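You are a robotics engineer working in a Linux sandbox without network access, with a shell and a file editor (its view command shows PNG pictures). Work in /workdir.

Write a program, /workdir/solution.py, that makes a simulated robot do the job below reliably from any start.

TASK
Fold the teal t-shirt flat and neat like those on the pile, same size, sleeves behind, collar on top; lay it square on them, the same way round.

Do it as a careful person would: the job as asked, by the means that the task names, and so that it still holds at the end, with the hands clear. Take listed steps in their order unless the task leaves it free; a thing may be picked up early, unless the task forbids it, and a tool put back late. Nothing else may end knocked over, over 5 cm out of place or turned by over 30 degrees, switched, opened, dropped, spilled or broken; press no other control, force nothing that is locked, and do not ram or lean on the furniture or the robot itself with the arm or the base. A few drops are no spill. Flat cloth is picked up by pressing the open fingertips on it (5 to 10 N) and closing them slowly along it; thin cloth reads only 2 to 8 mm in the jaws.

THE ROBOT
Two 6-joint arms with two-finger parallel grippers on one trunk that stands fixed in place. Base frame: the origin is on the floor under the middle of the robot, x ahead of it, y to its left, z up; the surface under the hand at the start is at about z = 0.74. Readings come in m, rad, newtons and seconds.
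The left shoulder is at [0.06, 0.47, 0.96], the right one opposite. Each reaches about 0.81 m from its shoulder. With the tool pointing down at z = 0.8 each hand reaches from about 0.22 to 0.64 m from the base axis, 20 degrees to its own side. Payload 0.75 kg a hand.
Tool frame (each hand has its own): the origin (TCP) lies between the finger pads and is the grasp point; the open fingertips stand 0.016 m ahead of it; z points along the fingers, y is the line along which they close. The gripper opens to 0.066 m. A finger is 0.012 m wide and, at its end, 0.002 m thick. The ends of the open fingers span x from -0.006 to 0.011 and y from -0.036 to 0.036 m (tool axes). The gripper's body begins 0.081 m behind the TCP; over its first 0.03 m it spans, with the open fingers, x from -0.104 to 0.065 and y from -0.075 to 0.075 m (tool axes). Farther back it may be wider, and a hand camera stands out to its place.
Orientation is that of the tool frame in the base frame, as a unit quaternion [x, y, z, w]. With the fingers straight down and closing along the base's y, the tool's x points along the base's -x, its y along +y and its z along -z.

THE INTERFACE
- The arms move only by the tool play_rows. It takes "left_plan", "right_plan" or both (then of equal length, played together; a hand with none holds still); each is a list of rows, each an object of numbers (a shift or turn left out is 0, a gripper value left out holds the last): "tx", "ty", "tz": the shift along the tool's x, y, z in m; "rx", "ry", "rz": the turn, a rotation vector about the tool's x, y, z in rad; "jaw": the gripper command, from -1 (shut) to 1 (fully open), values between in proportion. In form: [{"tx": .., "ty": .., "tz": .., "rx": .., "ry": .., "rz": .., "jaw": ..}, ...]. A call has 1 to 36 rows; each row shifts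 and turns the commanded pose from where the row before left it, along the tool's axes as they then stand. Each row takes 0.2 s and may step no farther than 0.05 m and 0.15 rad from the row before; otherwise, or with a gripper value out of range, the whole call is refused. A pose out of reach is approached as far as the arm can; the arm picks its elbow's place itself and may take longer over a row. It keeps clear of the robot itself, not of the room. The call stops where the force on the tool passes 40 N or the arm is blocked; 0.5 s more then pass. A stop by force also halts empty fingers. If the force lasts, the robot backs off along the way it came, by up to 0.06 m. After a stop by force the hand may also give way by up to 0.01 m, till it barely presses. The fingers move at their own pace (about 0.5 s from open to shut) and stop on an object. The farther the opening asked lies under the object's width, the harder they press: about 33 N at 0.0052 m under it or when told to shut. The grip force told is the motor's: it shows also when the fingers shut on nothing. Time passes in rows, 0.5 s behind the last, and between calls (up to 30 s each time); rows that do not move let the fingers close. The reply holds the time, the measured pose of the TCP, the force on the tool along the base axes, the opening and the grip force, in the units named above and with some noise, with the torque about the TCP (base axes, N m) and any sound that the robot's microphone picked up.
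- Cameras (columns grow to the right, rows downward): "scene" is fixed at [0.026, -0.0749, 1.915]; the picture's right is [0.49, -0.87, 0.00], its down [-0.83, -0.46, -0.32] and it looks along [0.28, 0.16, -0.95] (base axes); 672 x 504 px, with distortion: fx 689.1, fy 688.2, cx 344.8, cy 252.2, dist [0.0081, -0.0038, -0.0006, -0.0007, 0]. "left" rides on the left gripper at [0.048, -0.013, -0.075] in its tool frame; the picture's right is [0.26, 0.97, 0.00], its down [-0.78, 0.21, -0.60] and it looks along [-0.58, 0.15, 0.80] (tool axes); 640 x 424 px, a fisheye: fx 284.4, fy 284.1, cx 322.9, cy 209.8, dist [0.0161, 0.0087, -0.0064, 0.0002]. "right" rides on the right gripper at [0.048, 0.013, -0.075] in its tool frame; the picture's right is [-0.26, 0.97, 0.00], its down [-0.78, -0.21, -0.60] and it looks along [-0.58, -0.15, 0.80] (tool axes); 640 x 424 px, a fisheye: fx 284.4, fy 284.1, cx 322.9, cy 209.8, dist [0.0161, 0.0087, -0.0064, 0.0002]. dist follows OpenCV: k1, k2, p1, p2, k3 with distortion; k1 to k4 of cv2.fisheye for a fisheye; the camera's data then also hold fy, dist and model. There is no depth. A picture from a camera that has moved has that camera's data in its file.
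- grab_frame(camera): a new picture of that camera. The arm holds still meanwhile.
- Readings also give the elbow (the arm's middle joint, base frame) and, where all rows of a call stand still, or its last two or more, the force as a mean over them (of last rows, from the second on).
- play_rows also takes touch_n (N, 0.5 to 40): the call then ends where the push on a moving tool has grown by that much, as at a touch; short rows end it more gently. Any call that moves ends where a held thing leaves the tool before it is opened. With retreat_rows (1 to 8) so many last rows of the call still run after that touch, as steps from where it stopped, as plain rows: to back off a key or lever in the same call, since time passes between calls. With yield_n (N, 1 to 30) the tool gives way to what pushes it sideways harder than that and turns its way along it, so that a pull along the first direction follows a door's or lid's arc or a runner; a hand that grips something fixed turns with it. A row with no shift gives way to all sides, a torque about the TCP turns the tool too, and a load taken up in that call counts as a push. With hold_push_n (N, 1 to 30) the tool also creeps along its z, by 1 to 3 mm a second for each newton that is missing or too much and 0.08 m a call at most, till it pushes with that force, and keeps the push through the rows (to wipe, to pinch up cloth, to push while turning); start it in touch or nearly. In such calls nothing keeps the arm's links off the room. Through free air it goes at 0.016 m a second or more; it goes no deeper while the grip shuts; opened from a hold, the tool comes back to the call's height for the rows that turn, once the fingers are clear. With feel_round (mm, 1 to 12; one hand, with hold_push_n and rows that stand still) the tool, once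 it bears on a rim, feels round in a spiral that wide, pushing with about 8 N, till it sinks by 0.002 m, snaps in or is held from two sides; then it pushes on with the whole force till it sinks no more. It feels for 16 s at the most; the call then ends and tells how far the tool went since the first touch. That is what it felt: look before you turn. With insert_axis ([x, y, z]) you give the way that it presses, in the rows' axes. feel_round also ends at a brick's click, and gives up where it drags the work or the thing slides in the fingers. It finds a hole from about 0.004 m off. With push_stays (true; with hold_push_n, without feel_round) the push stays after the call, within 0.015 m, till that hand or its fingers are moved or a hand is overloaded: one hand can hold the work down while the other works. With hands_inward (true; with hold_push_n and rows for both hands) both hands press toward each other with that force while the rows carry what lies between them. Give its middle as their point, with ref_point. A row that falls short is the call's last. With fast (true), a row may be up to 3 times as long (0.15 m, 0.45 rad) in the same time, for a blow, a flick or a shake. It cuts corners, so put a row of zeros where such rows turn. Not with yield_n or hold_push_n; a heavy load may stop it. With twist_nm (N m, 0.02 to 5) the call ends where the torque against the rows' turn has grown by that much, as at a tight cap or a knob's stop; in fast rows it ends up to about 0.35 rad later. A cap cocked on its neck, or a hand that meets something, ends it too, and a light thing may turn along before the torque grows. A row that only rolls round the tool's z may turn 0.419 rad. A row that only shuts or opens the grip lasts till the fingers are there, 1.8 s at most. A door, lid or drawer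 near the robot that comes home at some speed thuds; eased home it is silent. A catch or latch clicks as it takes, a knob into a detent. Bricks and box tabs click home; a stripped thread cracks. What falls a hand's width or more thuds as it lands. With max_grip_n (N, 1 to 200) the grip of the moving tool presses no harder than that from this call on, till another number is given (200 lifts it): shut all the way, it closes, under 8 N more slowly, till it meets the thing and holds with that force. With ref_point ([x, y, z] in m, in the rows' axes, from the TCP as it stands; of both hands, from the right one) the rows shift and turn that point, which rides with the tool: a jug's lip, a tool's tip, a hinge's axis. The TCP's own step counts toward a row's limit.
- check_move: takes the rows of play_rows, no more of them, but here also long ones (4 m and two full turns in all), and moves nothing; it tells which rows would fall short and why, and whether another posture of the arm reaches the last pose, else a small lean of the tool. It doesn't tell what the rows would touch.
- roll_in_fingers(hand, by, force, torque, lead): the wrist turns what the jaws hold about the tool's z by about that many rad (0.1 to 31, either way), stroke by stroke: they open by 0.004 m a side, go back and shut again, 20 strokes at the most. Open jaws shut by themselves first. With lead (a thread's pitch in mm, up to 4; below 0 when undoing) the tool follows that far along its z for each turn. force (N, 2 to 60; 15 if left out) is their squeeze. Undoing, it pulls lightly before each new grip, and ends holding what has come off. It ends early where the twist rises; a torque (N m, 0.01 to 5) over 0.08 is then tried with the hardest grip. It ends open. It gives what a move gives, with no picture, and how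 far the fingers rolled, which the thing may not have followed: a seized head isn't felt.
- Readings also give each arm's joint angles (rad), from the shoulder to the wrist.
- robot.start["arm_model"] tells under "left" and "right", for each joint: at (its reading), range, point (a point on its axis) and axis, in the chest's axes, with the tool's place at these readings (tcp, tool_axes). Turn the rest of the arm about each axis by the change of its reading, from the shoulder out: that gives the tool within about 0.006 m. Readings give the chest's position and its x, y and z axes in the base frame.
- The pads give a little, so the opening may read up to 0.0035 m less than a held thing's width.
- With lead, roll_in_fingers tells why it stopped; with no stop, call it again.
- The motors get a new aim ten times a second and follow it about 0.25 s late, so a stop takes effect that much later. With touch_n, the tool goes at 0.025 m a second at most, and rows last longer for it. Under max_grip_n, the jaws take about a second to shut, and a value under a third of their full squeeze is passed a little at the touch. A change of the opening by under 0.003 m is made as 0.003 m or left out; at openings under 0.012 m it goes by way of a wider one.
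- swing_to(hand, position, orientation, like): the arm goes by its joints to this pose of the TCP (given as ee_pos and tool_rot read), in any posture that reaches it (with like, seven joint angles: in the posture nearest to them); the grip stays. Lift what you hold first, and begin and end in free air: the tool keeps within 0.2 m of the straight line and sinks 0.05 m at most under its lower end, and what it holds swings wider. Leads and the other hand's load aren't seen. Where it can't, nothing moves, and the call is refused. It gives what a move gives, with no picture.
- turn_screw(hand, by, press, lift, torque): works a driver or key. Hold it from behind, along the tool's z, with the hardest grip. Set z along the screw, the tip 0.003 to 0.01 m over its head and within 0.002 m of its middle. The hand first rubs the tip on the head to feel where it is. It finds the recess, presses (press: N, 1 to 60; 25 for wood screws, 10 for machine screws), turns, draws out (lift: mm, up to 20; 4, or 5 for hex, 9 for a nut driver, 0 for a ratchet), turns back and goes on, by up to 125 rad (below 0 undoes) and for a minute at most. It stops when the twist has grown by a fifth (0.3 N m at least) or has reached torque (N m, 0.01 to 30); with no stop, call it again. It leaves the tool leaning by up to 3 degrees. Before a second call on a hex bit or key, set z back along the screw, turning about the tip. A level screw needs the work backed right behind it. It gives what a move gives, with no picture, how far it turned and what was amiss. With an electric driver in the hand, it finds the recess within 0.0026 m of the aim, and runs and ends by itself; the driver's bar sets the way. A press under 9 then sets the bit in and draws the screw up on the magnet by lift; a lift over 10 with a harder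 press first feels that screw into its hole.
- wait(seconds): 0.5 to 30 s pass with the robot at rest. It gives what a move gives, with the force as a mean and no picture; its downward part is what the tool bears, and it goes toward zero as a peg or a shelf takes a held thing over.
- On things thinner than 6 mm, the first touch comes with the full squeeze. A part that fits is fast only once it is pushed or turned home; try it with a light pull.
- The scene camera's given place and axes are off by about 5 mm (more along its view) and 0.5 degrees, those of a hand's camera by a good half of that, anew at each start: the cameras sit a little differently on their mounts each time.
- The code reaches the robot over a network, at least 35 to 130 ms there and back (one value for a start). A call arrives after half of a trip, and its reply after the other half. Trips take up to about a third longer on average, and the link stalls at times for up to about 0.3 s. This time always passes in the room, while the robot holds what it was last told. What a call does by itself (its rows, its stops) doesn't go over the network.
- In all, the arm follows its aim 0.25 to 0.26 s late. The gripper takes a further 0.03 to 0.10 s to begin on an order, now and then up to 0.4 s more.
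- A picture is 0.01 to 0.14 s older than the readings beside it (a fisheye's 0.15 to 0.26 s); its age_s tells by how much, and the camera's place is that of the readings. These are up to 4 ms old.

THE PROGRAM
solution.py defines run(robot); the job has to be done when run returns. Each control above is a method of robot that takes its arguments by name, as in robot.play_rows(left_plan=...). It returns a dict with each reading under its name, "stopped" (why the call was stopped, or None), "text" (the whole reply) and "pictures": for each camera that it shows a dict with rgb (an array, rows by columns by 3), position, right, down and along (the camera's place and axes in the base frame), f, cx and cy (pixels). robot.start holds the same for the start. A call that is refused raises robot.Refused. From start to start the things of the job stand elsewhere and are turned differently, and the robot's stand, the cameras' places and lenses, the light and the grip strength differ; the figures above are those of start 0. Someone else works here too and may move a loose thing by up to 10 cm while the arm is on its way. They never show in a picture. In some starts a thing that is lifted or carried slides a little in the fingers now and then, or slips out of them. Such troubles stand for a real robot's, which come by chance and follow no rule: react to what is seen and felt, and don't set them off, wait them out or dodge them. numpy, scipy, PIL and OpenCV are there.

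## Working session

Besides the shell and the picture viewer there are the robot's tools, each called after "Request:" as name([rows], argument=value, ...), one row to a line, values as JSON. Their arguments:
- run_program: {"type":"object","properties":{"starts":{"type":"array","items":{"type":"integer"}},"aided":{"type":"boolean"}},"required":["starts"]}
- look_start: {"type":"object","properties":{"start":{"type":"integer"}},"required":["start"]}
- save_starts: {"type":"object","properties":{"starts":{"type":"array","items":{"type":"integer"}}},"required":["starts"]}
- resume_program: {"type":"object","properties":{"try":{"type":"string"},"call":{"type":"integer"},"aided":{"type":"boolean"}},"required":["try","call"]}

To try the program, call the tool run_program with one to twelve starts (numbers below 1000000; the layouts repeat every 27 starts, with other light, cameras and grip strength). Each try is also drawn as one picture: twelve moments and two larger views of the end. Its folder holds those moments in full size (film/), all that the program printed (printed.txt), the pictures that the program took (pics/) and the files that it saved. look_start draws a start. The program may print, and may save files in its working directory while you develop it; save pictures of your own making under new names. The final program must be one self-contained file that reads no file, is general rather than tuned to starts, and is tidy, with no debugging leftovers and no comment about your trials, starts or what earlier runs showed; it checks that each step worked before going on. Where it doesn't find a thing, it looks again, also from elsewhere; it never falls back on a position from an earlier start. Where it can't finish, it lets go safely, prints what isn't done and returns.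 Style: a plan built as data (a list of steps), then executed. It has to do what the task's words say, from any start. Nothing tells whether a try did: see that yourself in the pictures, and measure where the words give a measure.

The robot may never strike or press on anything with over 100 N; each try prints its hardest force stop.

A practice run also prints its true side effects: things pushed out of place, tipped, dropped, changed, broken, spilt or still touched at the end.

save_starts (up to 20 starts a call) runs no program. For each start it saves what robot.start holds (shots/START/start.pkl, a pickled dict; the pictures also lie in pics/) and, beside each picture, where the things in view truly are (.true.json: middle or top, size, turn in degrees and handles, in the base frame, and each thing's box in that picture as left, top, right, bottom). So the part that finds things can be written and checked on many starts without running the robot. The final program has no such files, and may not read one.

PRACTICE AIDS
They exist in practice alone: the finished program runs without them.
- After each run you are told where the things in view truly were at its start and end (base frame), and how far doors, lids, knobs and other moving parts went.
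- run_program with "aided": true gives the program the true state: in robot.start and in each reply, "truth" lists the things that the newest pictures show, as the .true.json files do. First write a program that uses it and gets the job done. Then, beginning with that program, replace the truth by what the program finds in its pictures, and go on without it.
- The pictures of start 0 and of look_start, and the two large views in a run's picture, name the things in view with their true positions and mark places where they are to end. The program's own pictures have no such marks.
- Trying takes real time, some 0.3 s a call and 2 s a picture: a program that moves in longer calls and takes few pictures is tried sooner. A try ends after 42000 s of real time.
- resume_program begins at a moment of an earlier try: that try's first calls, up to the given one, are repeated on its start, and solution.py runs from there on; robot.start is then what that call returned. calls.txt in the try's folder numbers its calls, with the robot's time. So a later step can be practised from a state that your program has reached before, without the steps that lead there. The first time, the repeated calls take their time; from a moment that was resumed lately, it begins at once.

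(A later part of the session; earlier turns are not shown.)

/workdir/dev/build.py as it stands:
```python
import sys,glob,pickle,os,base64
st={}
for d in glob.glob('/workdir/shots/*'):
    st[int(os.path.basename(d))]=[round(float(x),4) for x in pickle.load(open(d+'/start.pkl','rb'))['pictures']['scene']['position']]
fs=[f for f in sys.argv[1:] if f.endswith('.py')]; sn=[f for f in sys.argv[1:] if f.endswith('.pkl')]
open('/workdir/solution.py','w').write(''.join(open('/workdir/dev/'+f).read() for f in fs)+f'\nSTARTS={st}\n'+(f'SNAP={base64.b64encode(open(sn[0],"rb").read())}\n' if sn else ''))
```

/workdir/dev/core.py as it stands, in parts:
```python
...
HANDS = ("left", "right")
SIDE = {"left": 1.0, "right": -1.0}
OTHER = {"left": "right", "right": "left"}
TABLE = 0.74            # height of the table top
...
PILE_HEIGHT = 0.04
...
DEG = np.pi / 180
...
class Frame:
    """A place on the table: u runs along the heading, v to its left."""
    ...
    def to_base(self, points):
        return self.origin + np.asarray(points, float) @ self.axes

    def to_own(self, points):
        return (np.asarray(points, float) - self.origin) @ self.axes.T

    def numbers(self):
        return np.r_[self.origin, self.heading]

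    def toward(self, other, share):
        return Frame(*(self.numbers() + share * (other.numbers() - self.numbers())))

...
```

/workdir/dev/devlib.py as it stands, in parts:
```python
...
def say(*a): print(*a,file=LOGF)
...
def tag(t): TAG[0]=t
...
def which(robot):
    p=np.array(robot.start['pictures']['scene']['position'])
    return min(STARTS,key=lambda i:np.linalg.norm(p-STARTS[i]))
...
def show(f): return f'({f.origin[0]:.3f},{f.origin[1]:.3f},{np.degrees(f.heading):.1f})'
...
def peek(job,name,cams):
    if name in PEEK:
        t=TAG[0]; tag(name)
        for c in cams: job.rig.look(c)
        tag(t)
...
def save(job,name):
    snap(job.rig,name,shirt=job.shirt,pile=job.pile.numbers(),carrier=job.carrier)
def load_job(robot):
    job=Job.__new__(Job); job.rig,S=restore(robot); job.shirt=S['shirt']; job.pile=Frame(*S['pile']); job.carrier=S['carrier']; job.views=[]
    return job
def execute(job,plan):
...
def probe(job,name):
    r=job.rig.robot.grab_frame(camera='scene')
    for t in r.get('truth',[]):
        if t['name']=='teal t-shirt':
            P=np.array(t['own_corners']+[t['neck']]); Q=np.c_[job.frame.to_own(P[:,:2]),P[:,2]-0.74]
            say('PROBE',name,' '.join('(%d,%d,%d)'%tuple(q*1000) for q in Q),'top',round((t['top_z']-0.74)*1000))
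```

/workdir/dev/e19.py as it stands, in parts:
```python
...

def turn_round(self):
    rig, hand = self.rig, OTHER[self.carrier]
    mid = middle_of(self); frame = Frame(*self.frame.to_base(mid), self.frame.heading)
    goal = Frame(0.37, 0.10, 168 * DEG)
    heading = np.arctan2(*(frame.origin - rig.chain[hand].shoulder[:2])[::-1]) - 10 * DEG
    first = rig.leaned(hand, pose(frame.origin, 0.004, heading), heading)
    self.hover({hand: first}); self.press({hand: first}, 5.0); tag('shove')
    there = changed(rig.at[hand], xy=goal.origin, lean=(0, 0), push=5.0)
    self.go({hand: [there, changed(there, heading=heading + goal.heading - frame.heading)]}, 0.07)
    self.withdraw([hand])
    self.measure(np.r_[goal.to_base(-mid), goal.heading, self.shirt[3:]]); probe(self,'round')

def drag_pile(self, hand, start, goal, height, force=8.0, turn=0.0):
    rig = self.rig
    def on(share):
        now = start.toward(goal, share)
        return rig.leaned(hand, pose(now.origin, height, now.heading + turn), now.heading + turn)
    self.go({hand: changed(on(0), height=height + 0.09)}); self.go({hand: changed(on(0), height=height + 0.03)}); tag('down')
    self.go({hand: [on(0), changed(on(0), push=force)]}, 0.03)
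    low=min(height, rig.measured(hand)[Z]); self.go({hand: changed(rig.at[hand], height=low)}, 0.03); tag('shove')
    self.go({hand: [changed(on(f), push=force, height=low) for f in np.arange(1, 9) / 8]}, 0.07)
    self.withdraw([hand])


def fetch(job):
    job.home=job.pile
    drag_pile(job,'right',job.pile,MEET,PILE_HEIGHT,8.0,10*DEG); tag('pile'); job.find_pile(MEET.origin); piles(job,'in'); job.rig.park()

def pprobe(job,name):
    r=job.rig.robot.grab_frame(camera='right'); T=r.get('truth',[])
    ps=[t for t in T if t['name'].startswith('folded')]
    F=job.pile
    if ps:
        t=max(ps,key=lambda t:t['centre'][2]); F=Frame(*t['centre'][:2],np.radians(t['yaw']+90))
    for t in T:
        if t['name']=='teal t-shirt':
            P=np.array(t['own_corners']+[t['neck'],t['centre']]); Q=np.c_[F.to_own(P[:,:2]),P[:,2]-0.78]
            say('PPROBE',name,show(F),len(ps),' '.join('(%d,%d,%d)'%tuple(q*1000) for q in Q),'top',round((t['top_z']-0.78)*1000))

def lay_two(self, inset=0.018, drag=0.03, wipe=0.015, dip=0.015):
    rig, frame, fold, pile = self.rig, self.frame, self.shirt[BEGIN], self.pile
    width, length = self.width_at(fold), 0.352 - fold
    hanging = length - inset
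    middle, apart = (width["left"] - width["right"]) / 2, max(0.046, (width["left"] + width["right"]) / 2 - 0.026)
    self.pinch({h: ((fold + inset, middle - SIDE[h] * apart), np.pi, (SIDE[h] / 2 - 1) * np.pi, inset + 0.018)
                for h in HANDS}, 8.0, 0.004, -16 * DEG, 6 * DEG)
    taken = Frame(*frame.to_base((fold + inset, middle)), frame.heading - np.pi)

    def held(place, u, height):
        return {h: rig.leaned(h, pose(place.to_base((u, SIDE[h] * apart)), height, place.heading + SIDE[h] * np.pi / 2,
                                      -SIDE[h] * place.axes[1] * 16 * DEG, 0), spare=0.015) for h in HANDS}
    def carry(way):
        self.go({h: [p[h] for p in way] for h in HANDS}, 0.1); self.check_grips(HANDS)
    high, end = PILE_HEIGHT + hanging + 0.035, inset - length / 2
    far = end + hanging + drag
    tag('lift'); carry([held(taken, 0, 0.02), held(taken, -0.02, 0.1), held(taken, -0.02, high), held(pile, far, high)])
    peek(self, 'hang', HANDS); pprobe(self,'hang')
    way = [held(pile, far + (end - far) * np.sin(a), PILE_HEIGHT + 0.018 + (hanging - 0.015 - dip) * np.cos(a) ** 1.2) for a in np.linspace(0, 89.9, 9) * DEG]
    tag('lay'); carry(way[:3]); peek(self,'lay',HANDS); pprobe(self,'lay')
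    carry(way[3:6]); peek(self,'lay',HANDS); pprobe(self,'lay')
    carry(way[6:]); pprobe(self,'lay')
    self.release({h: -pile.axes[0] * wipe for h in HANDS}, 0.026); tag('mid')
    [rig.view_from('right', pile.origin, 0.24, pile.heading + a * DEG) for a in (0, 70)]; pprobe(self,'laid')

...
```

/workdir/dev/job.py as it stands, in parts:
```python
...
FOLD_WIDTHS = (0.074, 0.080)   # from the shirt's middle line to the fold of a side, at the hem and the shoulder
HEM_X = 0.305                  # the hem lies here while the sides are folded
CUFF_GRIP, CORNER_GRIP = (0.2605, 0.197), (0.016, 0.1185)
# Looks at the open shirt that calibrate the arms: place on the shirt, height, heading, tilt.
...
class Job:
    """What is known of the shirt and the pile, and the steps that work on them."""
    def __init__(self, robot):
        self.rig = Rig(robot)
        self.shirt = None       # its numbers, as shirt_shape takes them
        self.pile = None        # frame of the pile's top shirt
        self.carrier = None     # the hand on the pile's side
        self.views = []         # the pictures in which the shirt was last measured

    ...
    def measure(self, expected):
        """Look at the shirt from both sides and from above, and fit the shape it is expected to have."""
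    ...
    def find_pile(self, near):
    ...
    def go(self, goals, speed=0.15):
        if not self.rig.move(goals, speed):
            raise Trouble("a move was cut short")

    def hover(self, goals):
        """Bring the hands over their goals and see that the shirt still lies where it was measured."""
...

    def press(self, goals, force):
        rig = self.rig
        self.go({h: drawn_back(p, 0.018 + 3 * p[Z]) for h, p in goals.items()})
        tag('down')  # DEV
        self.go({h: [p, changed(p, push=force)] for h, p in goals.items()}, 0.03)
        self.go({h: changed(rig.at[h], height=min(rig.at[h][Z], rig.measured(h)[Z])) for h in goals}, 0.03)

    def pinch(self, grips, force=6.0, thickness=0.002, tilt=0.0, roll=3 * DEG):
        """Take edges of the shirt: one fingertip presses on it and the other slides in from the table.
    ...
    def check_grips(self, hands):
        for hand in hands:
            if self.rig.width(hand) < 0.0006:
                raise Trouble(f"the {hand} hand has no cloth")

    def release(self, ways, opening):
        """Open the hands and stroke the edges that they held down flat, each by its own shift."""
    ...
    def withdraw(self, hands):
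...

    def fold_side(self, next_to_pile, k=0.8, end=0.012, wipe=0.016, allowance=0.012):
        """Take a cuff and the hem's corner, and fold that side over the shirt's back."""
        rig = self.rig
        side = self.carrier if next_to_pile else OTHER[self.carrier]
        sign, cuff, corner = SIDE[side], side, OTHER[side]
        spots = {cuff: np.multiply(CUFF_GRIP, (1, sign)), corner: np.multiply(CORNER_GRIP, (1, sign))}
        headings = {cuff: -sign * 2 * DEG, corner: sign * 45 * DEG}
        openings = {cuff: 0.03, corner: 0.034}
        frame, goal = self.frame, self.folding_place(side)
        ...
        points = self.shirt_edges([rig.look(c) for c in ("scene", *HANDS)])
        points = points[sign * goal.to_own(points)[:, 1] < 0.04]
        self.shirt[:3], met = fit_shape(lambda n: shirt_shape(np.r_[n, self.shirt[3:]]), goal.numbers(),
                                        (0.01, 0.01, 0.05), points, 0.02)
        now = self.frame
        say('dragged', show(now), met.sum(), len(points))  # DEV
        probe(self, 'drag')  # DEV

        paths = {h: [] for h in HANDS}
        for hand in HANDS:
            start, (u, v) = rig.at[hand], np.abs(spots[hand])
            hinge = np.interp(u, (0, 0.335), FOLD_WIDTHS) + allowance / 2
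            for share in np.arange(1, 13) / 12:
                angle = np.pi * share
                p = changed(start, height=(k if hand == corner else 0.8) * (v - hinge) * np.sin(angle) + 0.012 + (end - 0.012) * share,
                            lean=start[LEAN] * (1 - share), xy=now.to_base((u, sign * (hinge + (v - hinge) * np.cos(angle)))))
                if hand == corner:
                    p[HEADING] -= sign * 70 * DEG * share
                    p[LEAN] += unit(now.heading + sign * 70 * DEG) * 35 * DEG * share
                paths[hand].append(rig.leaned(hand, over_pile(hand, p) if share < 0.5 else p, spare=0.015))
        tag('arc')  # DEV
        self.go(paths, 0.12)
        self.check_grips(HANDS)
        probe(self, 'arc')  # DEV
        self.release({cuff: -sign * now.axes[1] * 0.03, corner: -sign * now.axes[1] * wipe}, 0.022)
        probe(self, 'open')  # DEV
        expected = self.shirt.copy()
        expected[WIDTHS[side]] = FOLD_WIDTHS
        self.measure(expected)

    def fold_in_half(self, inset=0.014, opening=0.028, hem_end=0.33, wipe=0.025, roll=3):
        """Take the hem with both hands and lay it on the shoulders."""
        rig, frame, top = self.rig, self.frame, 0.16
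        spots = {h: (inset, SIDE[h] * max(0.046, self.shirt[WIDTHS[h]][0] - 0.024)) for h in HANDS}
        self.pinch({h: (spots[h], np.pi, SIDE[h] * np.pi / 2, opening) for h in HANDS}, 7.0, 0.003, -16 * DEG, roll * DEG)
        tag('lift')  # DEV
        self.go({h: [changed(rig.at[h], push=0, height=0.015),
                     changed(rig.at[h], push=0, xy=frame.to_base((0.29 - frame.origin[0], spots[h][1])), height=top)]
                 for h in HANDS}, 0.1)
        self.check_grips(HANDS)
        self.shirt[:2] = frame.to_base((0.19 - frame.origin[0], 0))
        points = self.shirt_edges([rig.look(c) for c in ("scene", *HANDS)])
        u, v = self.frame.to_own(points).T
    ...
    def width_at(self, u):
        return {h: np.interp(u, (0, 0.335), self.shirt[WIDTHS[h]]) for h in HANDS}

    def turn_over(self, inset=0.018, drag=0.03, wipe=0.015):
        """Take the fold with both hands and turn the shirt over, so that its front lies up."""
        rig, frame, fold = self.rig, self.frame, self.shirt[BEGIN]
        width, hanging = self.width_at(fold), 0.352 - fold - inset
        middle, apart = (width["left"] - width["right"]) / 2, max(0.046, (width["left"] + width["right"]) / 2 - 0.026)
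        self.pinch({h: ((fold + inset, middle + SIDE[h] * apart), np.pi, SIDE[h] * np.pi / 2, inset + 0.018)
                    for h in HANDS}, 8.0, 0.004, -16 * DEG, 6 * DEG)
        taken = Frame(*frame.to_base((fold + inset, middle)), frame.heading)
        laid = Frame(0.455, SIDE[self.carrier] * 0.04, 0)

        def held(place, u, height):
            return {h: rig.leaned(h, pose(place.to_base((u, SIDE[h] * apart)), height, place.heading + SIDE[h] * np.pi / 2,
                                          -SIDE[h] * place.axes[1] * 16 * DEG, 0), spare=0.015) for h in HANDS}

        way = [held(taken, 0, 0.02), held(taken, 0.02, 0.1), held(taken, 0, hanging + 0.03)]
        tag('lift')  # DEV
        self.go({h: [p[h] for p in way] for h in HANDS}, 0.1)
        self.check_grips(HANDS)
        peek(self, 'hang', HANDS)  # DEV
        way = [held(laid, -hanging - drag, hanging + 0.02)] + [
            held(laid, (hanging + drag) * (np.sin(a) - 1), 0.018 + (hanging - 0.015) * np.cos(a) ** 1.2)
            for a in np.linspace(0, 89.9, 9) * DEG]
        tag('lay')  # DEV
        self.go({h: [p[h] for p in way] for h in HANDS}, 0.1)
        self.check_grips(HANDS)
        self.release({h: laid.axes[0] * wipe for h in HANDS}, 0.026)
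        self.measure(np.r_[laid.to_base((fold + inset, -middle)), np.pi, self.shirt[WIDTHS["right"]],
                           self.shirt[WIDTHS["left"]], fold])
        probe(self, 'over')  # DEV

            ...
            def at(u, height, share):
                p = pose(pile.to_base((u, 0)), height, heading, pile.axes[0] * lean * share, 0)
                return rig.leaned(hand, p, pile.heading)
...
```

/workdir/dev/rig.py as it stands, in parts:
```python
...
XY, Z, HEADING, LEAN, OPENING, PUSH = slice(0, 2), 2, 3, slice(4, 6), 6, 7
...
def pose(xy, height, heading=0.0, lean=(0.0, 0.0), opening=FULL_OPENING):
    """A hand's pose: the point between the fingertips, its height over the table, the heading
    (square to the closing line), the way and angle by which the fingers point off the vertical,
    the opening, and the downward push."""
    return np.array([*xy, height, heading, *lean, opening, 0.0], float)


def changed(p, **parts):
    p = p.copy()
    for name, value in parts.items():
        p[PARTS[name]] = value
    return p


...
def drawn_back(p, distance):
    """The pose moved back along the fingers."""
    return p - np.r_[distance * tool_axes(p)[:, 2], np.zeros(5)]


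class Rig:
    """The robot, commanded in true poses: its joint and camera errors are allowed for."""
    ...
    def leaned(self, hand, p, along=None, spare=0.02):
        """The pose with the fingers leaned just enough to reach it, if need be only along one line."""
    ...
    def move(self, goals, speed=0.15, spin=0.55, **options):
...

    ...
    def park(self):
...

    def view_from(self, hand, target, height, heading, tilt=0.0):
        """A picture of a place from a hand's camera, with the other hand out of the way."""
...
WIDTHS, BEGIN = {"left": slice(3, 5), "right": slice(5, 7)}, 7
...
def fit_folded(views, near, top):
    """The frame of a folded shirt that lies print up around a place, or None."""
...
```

View /workdir/pics/m.png

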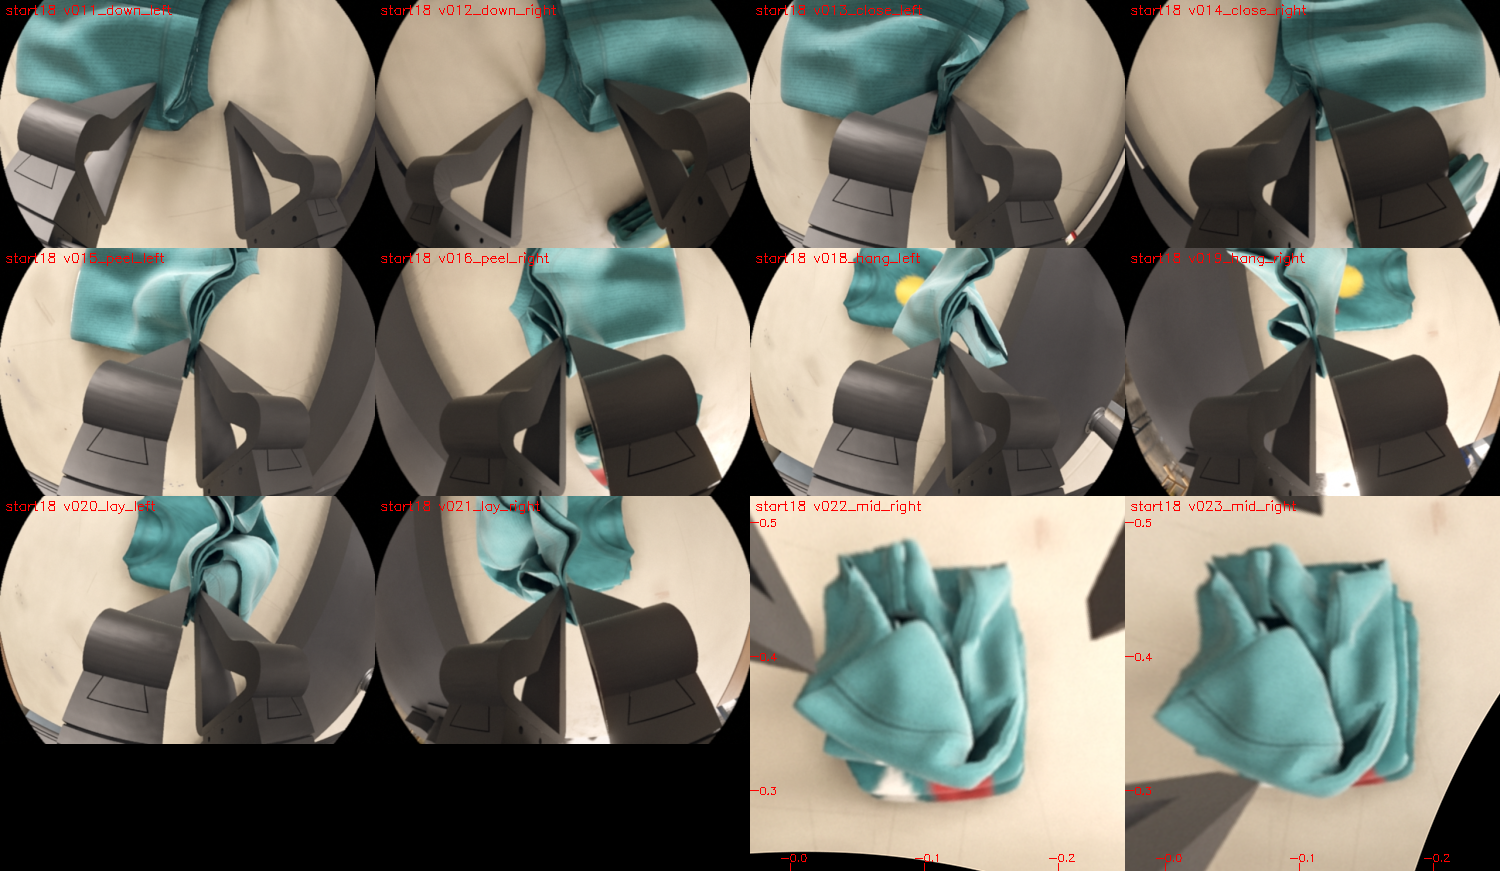

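```bash
cd /workdir/dev; cp job.py job_v4.py; python3 - <<'E'
s=open('job.py').read()
a=s.index('    def turn_over(')
s=s[:a]+'''    def turn_round(self):
        """Press on the folded shirt, slide it aside and turn it so that its fold lies away from the robot."""
        rig, hand, width = self.rig, OTHER[self.carrier], self.width_at(0.26)
        middle = np.array([(self.shirt[BEGIN] + 0.35) / 2, (width["left"] - width["right"]) / 2])
        start, goal = Frame(*self.frame.to_base(middle), self.frame.heading), self.place(WAITING)
        heading = np.arctan2(*(start.origin - rig.chain[hand].shoulder[:2])[::-1]) - SIDE[hand] * 10 * DEG
        goals = {hand: rig.leaned(hand, pose(start.origin, 0.004, heading), heading)}
        self.hover(goals)
        self.press(goals, 5.0)
        tag('shove')  # DEV
        there = changed(rig.at[hand], xy=goal.origin, lean=(0, 0))
        self.go({hand: [there, changed(there, heading=heading + goal.heading - start.heading)]}, 0.07)
        self.withdraw([hand])
        self.measure(np.r_[goal.to_base(-middle), goal.heading, self.shirt[3:]])
        probe(self, 'round')  # DEV

    def place(self, numbers):
        """A frame that is given for a pile on the robot's right, mirrored if the pile is on its left."""
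        return Frame(*np.multiply(numbers, (1, -SIDE[self.carrier], -SIDE[self.carrier])))

    def slide_pile(self, goal, top, force):
        """Press on the middle of the pile and slide it to a place."""
        rig, hand = self.rig, self.carrier
        path = [pose(now.origin, top, now.heading - SIDE[hand] * 10 * DEG)
                for now in (self.pile.toward(goal, share) for share in np.linspace(0, 1, 9))]
        path = [rig.leaned(hand, p, p[HEADING]) for p in path]
        tag('topile')  # DEV
        self.go({hand: drawn_back(path[0], 0.09)})
        self.press({hand: path[0]}, force, 0.035)
        tag('slide')  # DEV
        self.go({hand: [changed(p, height=rig.at[hand][Z], push=force) for p in path[1:]]}, 0.07)
        self.withdraw([hand])

    def fetch_pile(self):
        """Draw the pile to where both hands can reach it."""
        tag('pile')  # DEV
        self.find_pile(self.pile.origin)
        self.home, goal = self.pile, self.place(MEETING)
        self.slide_pile(goal, PILE_HEIGHT - 0.002, 8.0)
        tag('pile')  # DEV
        self.find_pile(goal.origin)
        pprobe(self, 'fetch')  # DEV
        self.rig.park()

    def lay_on_pile(self, inset=0.018, drag=0.03, wipe=0.015, dip=0.015):
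        """Take the fold with both hands and turn the shirt over onto the pile."""
        rig, frame, fold, pile = self.rig, self.frame, self.shirt[BEGIN], self.pile
        width, length = self.width_at(fold), 0.352 - fold
        hanging, back = length - inset, SIDE[self.carrier] * np.pi
        middle = (width["left"] - width["right"]) / 2
        apart = max(0.044, (width["left"] + width["right"]) / 2 - 0.026)
        self.pinch({h: ((fold + inset, middle - SIDE[h] * apart), np.pi, back + SIDE[h] * np.pi / 2, inset + 0.018)
                    for h in HANDS}, 8.0, 0.004, -16 * DEG, 6 * DEG)
        taken = Frame(*frame.to_base((fold + inset, middle)), frame.heading + back)

        def carry(way):
            self.go({h: [rig.leaned(h, pose(place.to_base((u, SIDE[h] * apart)), height,
                                            place.heading + SIDE[h] * np.pi / 2,
                                            -SIDE[h] * place.axes[1] * 16 * DEG, 0), spare=0.015)
                         for place, u, height in way] for h in HANDS}, 0.1)
            self.check_grips(HANDS)

        high, end = PILE_HEIGHT + hanging + 0.035, inset - length / 2 + 0.005
        far = end + hanging + drag
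        tag('lift')  # DEV
        carry([(taken, 0, 0.02), (taken, -0.02, 0.1), (taken, -0.02, high), (pile, far, high)])
        peek(self, 'hang', HANDS + ('scene',)); pprobe(self, 'hang')  # DEV
        tag('lay')  # DEV
        carry([(pile, far + (end - far) * np.sin(a), PILE_HEIGHT + 0.018 + (hanging - 0.015 - dip) * np.cos(a) ** 1.2)
               for a in np.linspace(0, 89.9, 9) * DEG])
        self.release({h: -pile.axes[0] * wipe for h in HANDS}, 0.026)
        tag('mid')  # DEV
        self.look_at_stack(pile)

    def look_at_stack(self, pile):
        views = [self.rig.view_from(self.carrier, pile.origin, 0.24, pile.heading + a * DEG) for a in (0, -70, 70)]
        laid = fit_folded(views, pile.origin, TABLE + PILE_HEIGHT + 0.025)
        say('laid', laid and (pile.to_own(laid.origin), np.degrees(laid.heading - pile.heading)))  # DEV
        pprobe(self, 'laid')  # DEV

    def return_pile(self):
        self.slide_pile(self.home, PILE_HEIGHT + 0.007, 8.0)
        self.pile = self.home
        say('pile', show(self.pile))  # DEV
        tag('end')  # DEV
        self.look_at_stack(self.pile)
        self.rig.park()
'''
s=s.replace('''CUFF_GRIP, CORNER_GRIP''','''MEETING = (0.37, -0.095, 5 * DEG)    # the pile lies here, in reach of both hands, while the shirt is laid on it
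WAITING = (0.37, 0.11, 168 * DEG)    # the middle of the folded shirt before that
CUFF_GRIP, CORNER_GRIP''',1)
s=s.replace('''    def press(self, goals, force):
        rig = self.rig
        self.go({h: drawn_back(p, 0.018 + 3 * p[Z]) for h, p in goals.items()})''','''    def press(self, goals, force, clear=0.028):
        rig = self.rig
        self.go({h: drawn_back(p, clear) for h, p in goals.items()})''')
s=s.replace("k=0.8, end=0.012, wipe=0.016, allowance=0.012","k=1.1, end=0.016, wipe=0.001, allowance=0.012, widths=FOLD_WIDTHS")
old=s[s.index("        paths = {h: [] for h in HANDS}\n        for hand in HANDS:\n            start, (u, v)"):s.index("                if hand == corner:\n")]
new='''        paths = {h: [] for h in HANDS}
        hinge = Frame(*now.to_base((0, sign * (widths[0] + allowance / 2))),
                      now.heading + sign * np.arctan2(widths[1] - widths[0], 0.335))
        for hand in HANDS:
            start, (u, v) = rig.at[hand], hinge.to_own(now.to_base(spots[hand]))
            for share in np.arange(1, 13) / 12:
                angle = np.pi * share
                p = changed(start, height=(k if hand == corner else 0.8) * abs(v) * np.sin(angle) + 0.012 + (end - 0.012) * share,
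                            lean=start[LEAN] * (1 - share), xy=hinge.to_base((u, v * np.cos(angle))))
'''
s=s.replace(old,new).replace("expected[WIDTHS[side]] = FOLD_WIDTHS","expected[WIDTHS[side]] = widths")
s=s.replace("cuff: -sign * now.axes[1] * 0.03,","cuff: -sign * now.axes[1] * 0.02,")
s=s.replace("max(0.046, self.shirt[WIDTHS[h]][0] - 0.024)","max(least, self.shirt[WIDTHS[h]][0] - 0.024)").replace("wipe=0.025, roll=3):","wipe=0.025, roll=8, least=0.04, lean=20):").replace("7.0, 0.003, -16 * DEG, roll * DEG)","7.0, 0.003, -lean * DEG, roll * DEG)")
s=s.replace("        self.carrier = None ","        self.home = None        # where the pile lay before it was drawn near\n        self.carrier = None ")
open('job.py','w').write(s)
d=open('devlib.py').read()
e=open('e19.py').read()
d+='\n'+e[e.index('def pprobe'):e.index('def lay_two')]
d=d.replace("carrier=job.carrier)","carrier=job.carrier,home=job.home and job.home.numbers())").replace("job.views=[]\n","job.views=[]; job.home=Frame(*S['home']) if S.get('home') is not None else None\n")
open('devlib.py','w').write(d)
E
cat > e21.py <<'E'

def run(robot):
    st=which(robot); job=Job(robot)
    W={'a':(0.062,0.082),'b':(0.054,0.084),'c':(0.046,0.084)}
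    L={'n':dict(drag=0.03,dip=0.015),'d':dict(drag=0.06,dip=0.035)}
    w,l={0:'an',1:'bn',3:'cn',14:'ad',18:'bd',26:'cd',9:'an',21:'bn',4:'cn',7:'ad',12:'bd',22:'cd'}[st]
    say('VARIANT',w,l); fl=dict(widths=W[w])
    execute(job,[('survey',Job.survey,{}),('slide',Job.slide,{}),('flap1',Job.fold_side,dict(next_to_pile=True,**fl)),('flap2',Job.fold_side,dict(next_to_pile=False,**fl)),('half',Job.fold_in_half,{}),
      ('round',Job.turn_round,{}),('fetch',Job.fetch_pile,{}),('onpile',Job.lay_on_pile,L[l]),('back',Job.return_pile,{})])
E
python3 build.py core.py rig.py devlib.py job.py e21.py; python3 -m py_compile ../solution.py; python3 -m pyflakes ../solution.py 2>&1 | head; diff job_v4.py job.py | head -90; grep -h -B2 -A3 -i 'itself\|short' ../runs/01[0-8]*/log.txt | grep -i 'itself\|other arm' | cut -c1-260 | sort | uniq -c | sort -rn | head -8
```

```text
python3.13: No module named pyflakes
6a7,8
> MEETING = (0.37, -0.095, 5 * DEG)    # the pile lies here, in reach of both hands, while the shirt is laid on it
> WAITING = (0.37, 0.11, 168 * DEG)    # the middle of the folded shirt before that
20a23
>         self.home = None        # where the pile lay before it was drawn near
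130c133
<     def press(self, goals, force):
---
>     def press(self, goals, force, clear=0.028):
132c135
<         self.go({h: drawn_back(p, 0.018 + 3 * p[Z]) for h, p in goals.items()})
---
>         self.go({h: drawn_back(p, clear) for h, p in goals.items()})
248c251
<     def fold_side(self, next_to_pile, k=0.8, end=0.012, wipe=0.016, allowance=0.012):
---
>     def fold_side(self, next_to_pile, k=1.1, end=0.016, wipe=0.001, allowance=0.012, widths=FOLD_WIDTHS):
278a282,283
>         hinge = Frame(*now.to_base((0, sign * (widths[0] + allowance / 2))),
>                       now.heading + sign * np.arctan2(widths[1] - widths[0], 0.335))
280,281c285
<             start, (u, v) = rig.at[hand], np.abs(spots[hand])
<             hinge = np.interp(u, (0, 0.335), FOLD_WIDTHS) + allowance / 2
---
>             start, (u, v) = rig.at[hand], hinge.to_own(now.to_base(spots[hand]))
284,285c288,289
<                 p = changed(start, height=(k if hand == corner else 0.8) * (v - hinge) * np.sin(angle) + 0.012 + (end - 0.012) * share,
<                             lean=start[LEAN] * (1 - share), xy=now.to_base((u, sign * (hinge + (v - hinge) * np.cos(angle)))))
---
>                 p = changed(start, height=(k if hand == corner else 0.8) * abs(v) * np.sin(angle) + 0.012 + (end - 0.012) * share,
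>                             lean=start[LEAN] * (1 - share), xy=hinge.to_base((u, v * np.cos(angle))))
294c298
<         self.release({cuff: -sign * now.axes[1] * 0.03, corner: -sign * now.axes[1] * wipe}, 0.022)
---
>         self.release({cuff: -sign * now.axes[1] * 0.02, corner: -sign * now.axes[1] * wipe}, 0.022)
297c301
<         expected[WIDTHS[side]] = FOLD_WIDTHS
---
>         expected[WIDTHS[side]] = widths
300c304
<     def fold_in_half(self, inset=0.014, opening=0.028, hem_end=0.33, wipe=0.025, roll=3):
---
>     def fold_in_half(self, inset=0.014, opening=0.028, hem_end=0.33, wipe=0.025, roll=8, least=0.04, lean=20):
303,304c307,308
<         spots = {h: (inset, SIDE[h] * max(0.046, self.shirt[WIDTHS[h]][0] - 0.024)) for h in HANDS}
<         self.pinch({h: (spots[h], np.pi, SIDE[h] * np.pi / 2, opening) for h in HANDS}, 7.0, 0.003, -16 * DEG, roll * DEG)
---
>         spots = {h: (inset, SIDE[h] * max(least, self.shirt[WIDTHS[h]][0] - 0.024)) for h in HANDS}
>         self.pinch({h: (spots[h], np.pi, SIDE[h] * np.pi / 2, opening) for h in HANDS}, 7.0, 0.003, -lean * DEG, roll * DEG)
338,343c342,393
<     def turn_over(self, inset=0.018, drag=0.03, wipe=0.015):
<         """Take the fold with both hands and turn the shirt over, so that its front lies up."""
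<         rig, frame, fold = self.rig, self.frame, self.shirt[BEGIN]
<         width, hanging = self.width_at(fold), 0.352 - fold - inset
<         middle, apart = (width["left"] - width["right"]) / 2, max(0.046, (width["left"] + width["right"]) / 2 - 0.026)
<         self.pinch({h: ((fold + inset, middle + SIDE[h] * apart), np.pi, SIDE[h] * np.pi / 2, inset + 0.018)
---
>     def turn_round(self):
>         """Press on the folded shirt, slide it aside and turn it so that its fold lies away from the robot."""
>         rig, hand, width = self.rig, OTHER[self.carrier], self.width_at(0.26)
>         middle = np.array([(self.shirt[BEGIN] + 0.35) / 2, (width["left"] - width["right"]) / 2])
>         start, goal = Frame(*self.frame.to_base(middle), self.frame.heading), self.place(WAITING)
>         heading = np.arctan2(*(start.origin - rig.chain[hand].shoulder[:2])[::-1]) - SIDE[hand] * 10 * DEG
>         goals = {hand: rig.leaned(hand, pose(start.origin, 0.004, heading), heading)}
>         self.hover(goals)
>         self.press(goals, 5.0)
>         tag('shove')  # DEV
>         there = changed(rig.at[hand], xy=goal.origin, lean=(0, 0))
>         self.go({hand: [there, changed(there, heading=heading + goal.heading - start.heading)]}, 0.07)
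>         self.withdraw([hand])
>         self.measure(np.r_[goal.to_base(-middle), goal.heading, self.shirt[3:]])
>         probe(self, 'round')  # DEV
> 
>     def place(self, numbers):
>         """A frame that is given for a pile on the robot's right, mirrored if the pile is on its left."""
>         return Frame(*np.multiply(numbers, (1, -SIDE[self.carrier], -SIDE[self.carrier])))
> 
>     def slide_pile(self, goal, top, force):
>         """Press on the middle of the pile and slide it to a place."""
>         rig, hand = self.rig, self.carrier
>         path = [pose(now.origin, top, now.heading - SIDE[hand] * 10 * DEG)
>                 for now in (self.pile.toward(goal, share) for share in np.linspace(0, 1, 9))]
>         path = [rig.leaned(hand, p, p[HEADING]) for p in path]
>         tag('topile')  # DEV
>         self.go({hand: drawn_back(path[0], 0.09)})
>         self.press({hand: path[0]}, force, 0.035)
>         tag('slide')  # DEV
>         self.go({hand: [changed(p, height=rig.at[hand][Z], push=force) for p in path[1:]]}, 0.07)
>         self.withdraw([hand])
> 
```

```bash
cd /workdir/dev; cat > e22.py <<'E'

def run(robot):
    rig=Rig(robot); rig.park()
    def two(place,u,height,apart,lean,roll=0,opening=0.03):
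        return {h: rig.leaned(h, pose(place.to_base((u, SIDE[h] * apart)), height, place.heading + SIDE[h] * np.pi / 2,
                                            -SIDE[h] * place.axes[1] * lean * DEG+place.axes[0]*roll*DEG, opening), spare=0.015) for h in HANDS}
    F=Frame(0.31,0,0)
    rig.move(two(F,0,0.15,0.12,16))
    for lean in (16,20,25):
        for apart in (0.05,0.046,0.042,0.038,0.034,0.03):
            tag(f'L{lean}_{apart}'); ok=rig.move(two(F,0,0.08,apart,lean,8),0.05)
            if not ok: break
        rig.move(two(F,0,0.08,0.06,lean))
    P=Frame(*MEETING)
    for u,hh in ((0.12,0.23),(0.15,0.23),(0.15,0.16),(0.17,0.16),(0,0.12),(-0.065,0.075),(-0.09,0.075)):
        tag(f'P{u}'); rig.move(two(P,u,hh,0.044,16))
E
python3 build.py core.py rig.py devlib.py job.py e22.py
```

```text
(no output)
```

Request:
run_program(starts=[18], aided=true)

```text
start 18: the program ran to its end; ended at 38 s after 30 calls; force stops 0; side effects: none; picture: runs/028_start18/film.png
truly, at the start (base frame, m): teal t-shirt middle [0.399, 0.023, 0.742], its own corners (two of the hem, then the upper outer ends) [[0.234, -0.133, 0.742], [0.202, 0.135, 0.745], [0.46, 0.242, 0.743], [0.511, -0.174, 0.743]], the middle of its top edge [0.558, 0.043, 0.742], 100% lying open; folded teal t-shirt middle [0.328, -0.321, 0.77], turned -83.0 degrees; folded teal t-shirt middle [0.328, -0.326, 0.75], turned -86.0 degrees
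truly, at the end (base frame, m): teal t-shirt middle [0.399, 0.023, 0.742], its own corners (two of the hem, then the upper outer ends) [[0.234, -0.133, 0.742], [0.202, 0.135, 0.745], [0.46, 0.242, 0.743], [0.511, -0.174, 0.743]], the middle of its top edge [0.558, 0.043, 0.742], 100% lying open; folded teal t-shirt middle [0.328, -0.321, 0.77], turned -83.0 degrees; folded teal t-shirt middle [0.328, -0.326, 0.75], turned -86.0 degrees
```

```bash
cd /workdir/runs; cut -c1-230 028_start18/log.txt
```

```text
         t=3/2 l xy=[0.322 0.439] h=199.0 a=[-30.  -0.  -1.] d=[ 1.9 -1.4 -1. ] F=[4.5, -0.9, 0.4] w=65.9 g=0
         t=3/2 r xy=[ 0.32  -0.437] h=196.9 a=[30. -1.  1.] d=[ 0.4  2.7 -3.1] F=[3.3, 0.6, 0.1] w=65.9 g=0
         t=8/5 l xy=[0.311 0.121] h=149.3 a=[ 90.   0. -16.] d=[ 0.8  0.8 -0.7] F=[-2.6, 4.5, -0.2] w=30.0 g=0
         t=8/5 r xy=[ 0.31  -0.119] h=151.7 a=[-90.  -0.  16.] d=[0.5 1.1 1.7] F=[-2.2, -3.7, 0.0] w=31.4 g=0
L16_0.05 t=11/7 l xy=[0.313 0.05 ] h=81.4 a=[ 90.   8. -16.] d=[3.  0.2 1.4] F=[-2.1, 4.0, 1.5] w=30.0 g=0
L16_0.05 t=11/7 r xy=[ 0.31  -0.049] h=82.6 a=[-90.   8.  16.] d=[0.  0.9 2.6] F=[-2.9, -3.9, 0.8] w=31.4 g=0
L16_0.046 t=12/8 l xy=[0.313 0.047] h=81.0 a=[ 90.   8. -16.] d=[3.2 1.  1. ] F=[-2.0, 4.6, 0.5] w=30.0 g=0
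L16_0.046 t=12/8 r xy=[ 0.309 -0.045] h=81.7 a=[-90.   8.  16.] d=[-0.6  1.2  1.7] F=[-2.6, -4.6, 2.0] w=31.4 g=0
L16_0.042 t=12/8 l xy=[0.313 0.042] h=80.8 a=[ 90.   8. -16.] d=[ 2.8 -0.3  0.8] F=[-2.5, 4.9, 0.9] w=30.0 g=0
L16_0.042 t=12/8 r xy=[ 0.311 -0.04 ] h=82.2 a=[-90.   8.  16.] d=[0.8 1.8 2.2] F=[-2.8, -5.0, 0.5] w=31.4 g=0
L16_0.038 t=13/9 l xy=[0.312 0.038] h=80.9 a=[ 90.   8. -16.] d=[2.4 0.4 0.9] F=[-2.8, 4.7, 0.5] w=30.0 g=0
L16_0.038 t=13/9 r xy=[ 0.311 -0.037] h=82.1 a=[-90.   8.  16.] d=[0.6 1.1 2.1] F=[-2.7, -4.4, 0.8] w=31.4 g=0
L16_0.034 t=14/9 l xy=[0.312 0.034] h=81.4 a=[ 90.   8. -16.] d=[2.3 0.5 1.4] F=[-2.3, 5.2, 1.3] w=30.0 g=0
L16_0.034 t=14/9 r xy=[ 0.31  -0.032] h=82.8 a=[-90.   8.  16.] d=[0.4 1.9 2.8] F=[-2.6, -4.4, -0.8] w=31.4 g=0
L16_0.03 t=15/10 l xy=[0.315 0.033] h=81.3 a=[ 91.   9. -16.] d=[5.5 3.  1.3] F=[-3.0, 4.9, 0.3] w=30.0 g=0
L16_0.03 t=15/10 r xy=[ 0.311 -0.029] h=82.0 a=[-90.   8.  16.] d=[1.1 1.  2. ] F=[-3.1, -6.2, 1.4] w=31.4 g=0
L16_0.03 t=16/11 l xy=[0.312 0.061] h=78.6 a=[ 90.   0. -16.] d=[ 2.3  1.3 -1.4] F=[3.4, -5.8, -3.0] w=30.0 g=0
L16_0.03 t=16/11 r xy=[ 0.312 -0.06 ] h=78.9 a=[-90.  -0.  16.] d=[ 1.6  0.  -1.1] F=[2.9, 6.1, -3.2] w=31.4 g=0
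L20_0.05 t=17/12 l xy=[0.31 0.05] h=78.8 a=[ 90.   8. -20.] d=[ 0.3 -0.3 -1.2] F=[3.7, -5.2, -2.5] w=30.0 g=0
L20_0.05 t=17/12 r xy=[ 0.308 -0.048] h=80.6 a=[-90.   7.  20.] d=[-1.7  1.8  0.6] F=[3.2, 5.5, -2.0] w=31.4 g=0
L20_0.046 t=18/12 l xy=[0.311 0.047] h=80.3 a=[ 90.   8. -20.] d=[1.1 0.6 0.3] F=[-2.6, 4.9, 1.0] w=30.0 g=0
L20_0.046 t=18/12 r xy=[ 0.309 -0.045] h=82.9 a=[-90.   8.  20.] d=[-0.8  0.9  2.9] F=[-3.2, -3.9, 1.2] w=31.4 g=0
L20_0.042 t=19/13 l xy=[0.313 0.042] h=81.5 a=[ 90.   8. -20.] d=[2.5 0.1 1.5] F=[-3.3, 4.6, 0.6] w=30.0 g=0
L20_0.042 t=19/13 r xy=[ 0.31  -0.042] h=82.0 a=[-90.   8.  20.] d=[ 0.1 -0.3  2. ] F=[-3.0, -5.1, 0.3] w=31.4 g=0
L20_0.038 t=20/14 l xy=[0.311 0.038] h=80.7 a=[ 90.   8. -20.] d=[ 1.  -0.2  0.7] F=[-2.9, 5.0, 0.7] w=30.0 g=0
L20_0.038 t=20/14 r xy=[ 0.31  -0.037] h=82.6 a=[-90.   8.  20.] d=[-0.3  0.9  2.6] F=[-2.3, -4.9, 0.9] w=31.4 g=0
L20_0.034 t=20/14 l xy=[0.311 0.034] h=81.2 a=[ 90.   8. -20.] d=[1.4 0.2 1.2] F=[-2.2, 4.8, 1.6] w=30.0 g=0
L20_0.034 t=20/14 r xy=[ 0.309 -0.033] h=82.7 a=[-90.   8.  20.] d=[-0.7  1.2  2.7] F=[-2.2, -5.0, 0.5] w=31.4 g=0
L20_0.03 t=21/15 l xy=[0.312 0.03 ] h=80.7 a=[ 90.   8. -20.] d=[ 1.6 -0.2  0.7] F=[-3.2, 4.4, 0.2] w=30.0 g=0
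L20_0.03 t=21/15 r xy=[ 0.31  -0.029] h=81.7 a=[-90.   8.  20.] d=[0.2 1.3 1.7] F=[-1.5, -4.0, 0.9] w=31.4 g=0
L20_0.03 t=22/15 l xy=[0.311 0.059] h=78.9 a=[ 90.   0. -20.] d=[ 1.1 -1.3 -1.1] F=[3.6, -3.5, -2.9] w=30.0 g=0
L20_0.03 t=22/15 r xy=[ 0.312 -0.059] h=78.2 a=[-90.  -0.  20.] d=[ 1.5  0.9 -1.8] F=[3.3, 3.8, -3.2] w=31.4 g=0
L25_0.05 t=23/16 l xy=[0.31 0.05] h=78.1 a=[ 90.   8. -24.] d=[-0.  -0.4 -1.9] F=[3.8, -4.5, -2.7] w=30.0 g=0
L25_0.05 t=23/16 r xy=[ 0.309 -0.049] h=77.5 a=[-90.   7.  25.] d=[-1.5  1.5 -2.5] F=[3.8, 5.5, -2.4] w=31.4 g=0
L25_0.046 t=24/17 l xy=[0.31  0.047] h=80.1 a=[ 90.   8. -25.] d=[-0.3  1.1  0.1] F=[-2.3, 3.8, 1.5] w=30.0 g=0
L25_0.046 t=24/17 r xy=[ 0.309 -0.044] h=81.2 a=[-90.   8.  25.] d=[-0.9  1.8  1.2] F=[-3.9, -4.1, 1.3] w=31.4 g=0
L25_0.042 t=25/18 l xy=[0.312 0.043] h=81.4 a=[ 90.   8. -25.] d=[2.3 0.8 1.4] F=[-2.7, 4.9, 1.1] w=30.0 g=0
L25_0.042 t=25/18 r xy=[ 0.31 -0.04] h=81.5 a=[-90.   8.  25.] d=[-0.   2.2  1.5] F=[-3.4, -2.9, 0.9] w=31.4 g=0
L25_0.038 t=26/18 l xy=[0.311 0.039] h=81.8 a=[ 90.   8. -25.] d=[1.4 0.7 1.8] F=[-2.8, 3.5, 1.1] w=30.0 g=0
L25_0.038 t=26/18 r xy=[ 0.31  -0.036] h=82.5 a=[-90.   8.  25.] d=[-0.3  2.3  2.5] F=[-2.8, -5.2, 1.4] w=31.4 g=0
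L25_0.034 t=27/19 l xy=[0.312 0.034] h=81.2 a=[ 90.   8. -25.] d=[ 2.1 -0.2  1.2] F=[-2.8, 4.4, 0.4] w=30.0 g=0
L25_0.034 t=27/19 r xy=[ 0.309 -0.032] h=81.2 a=[-90.   8.  25.] d=[-0.6  1.6  1.2] F=[-2.2, -3.9, 0.7] w=31.4 g=0
L25_0.03 t=28/19 l xy=[0.312 0.03 ] h=79.9 a=[ 90.   8. -25.] d=[ 2.5  0.1 -0.1] F=[-2.4, 4.9, 0.3] w=30.0 g=0
L25_0.03 t=28/19 r xy=[ 0.311 -0.03 ] h=81.0 a=[-90.   8.  25.] d=[ 1.  -0.3  1. ] F=[-3.5, -3.7, 0.6] w=31.4 g=0
L25_0.03 t=29/20 l xy=[0.312 0.061] h=78.9 a=[ 90.   0. -25.] d=[ 2.1  0.6 -1.1] F=[3.6, -4.1, -2.0] w=30.0 g=0
L25_0.03 t=29/20 r xy=[ 0.31  -0.059] h=79.3 a=[-90.  -0.  25.] d=[ 0.1  0.8 -0.7] F=[2.1, 4.3, -2.1] w=31.4 g=0
P0.12    t=31/22 l xy=[ 0.486 -0.041] h=231.2 a=[ 95.  13. -29.] d=[ 0.5 -0.6  1.2] F=[-8.3, 8.6, -2.2] w=30.0 g=0
P0.12    t=31/22 r xy=[ 0.494 -0.129] h=230.8 a=[-85.  -2.  16.] d=[ 0.3 -0.5  0.8] F=[-6.9, -5.7, -3.6] w=31.4 g=0
P0.15    t=32/23 l xy=[ 0.518 -0.036] h=227.8 a=[ 95.  16. -32.] d=[ 2.7  2.5 -2.2] F=[-7.8, 7.9, -2.2] w=30.0 g=0
P0.15    t=32/23 r xy=[ 0.523 -0.128] h=230.9 a=[-85.  -2.  16.] d=[ 0.2 -2.4  0.9] F=[-8.0, -5.6, -2.4] w=31.4 g=0
P0.15    t=33/23 l xy=[ 0.519 -0.037] h=161.0 a=[ 95.  14. -29.] d=[2.9 1.1 1. ] F=[0.9, -1.0, 1.7] w=30.0 g=0
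P0.15    t=33/23 r xy=[ 0.522 -0.129] h=155.6 a=[-85.  -2.  16.] d=[-1.3 -3.  -4.4] F=[5.4, 3.5, 1.4] w=31.4 g=0
P0.17    t=34/24 l xy=[ 0.539 -0.035] h=159.8 a=[ 95.  16. -31.] d=[ 3.6  1.3 -0.2] F=[-8.5, 7.9, -1.0] w=30.0 g=0
P0.17    t=34/24 r xy=[ 0.542 -0.127] h=159.0 a=[-85.  -2.  16.] d=[-0.8 -2.6 -1. ] F=[-9.2, -4.8, -1.4] w=31.4 g=0
P0       t=36/25 l xy=[ 0.366 -0.05 ] h=117.8 a=[ 95.   1. -15.] d=[-0.3  1.2 -2.2] F=[5.2, -8.4, -0.8] w=30.0 g=0
P0       t=36/25 r xy=[ 0.374 -0.138] h=120.0 a=[-85.  -2.  16.] d=[ 0.3  1.2 -0. ] F=[6.1, 4.6, -1.8] w=31.4 g=0
P-0.065  t=37/26 l xy=[ 0.301 -0.056] h=72.6 a=[ 95.   2. -15.] d=[-0.3  0.3 -2.4] F=[4.8, -9.5, -2.7] w=30.0 g=0
P-0.065  t=37/26 r xy=[ 0.308 -0.145] h=73.3 a=[-85.  -2.  16.] d=[-1.  -0.7 -1.7] F=[4.0, 3.3, -2.2] w=31.4 g=0
P-0.09   t=38/27 l xy=[ 0.275 -0.059] h=71.6 a=[ 95.   2. -15.] d=[-1.1 -0.2 -3.4] F=[3.2, -9.4, -2.5] w=30.0 g=0
P-0.09   t=38/27 r xy=[ 0.283 -0.145] h=72.8 a=[-85.  -2.  16.] d=[-1.   1.5 -2.2] F=[3.1, 3.9, -2.5] w=31.4 g=0
```

```bash
cd /workdir/dev; sed -i 's/least=0.04, lean=20/least=0.036, lean=18/' job.py; python3 build.py core.py rig.py devlib.py job.py e21.py; python3 -m py_compile ../solution.py
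```

```text
(no output)
```

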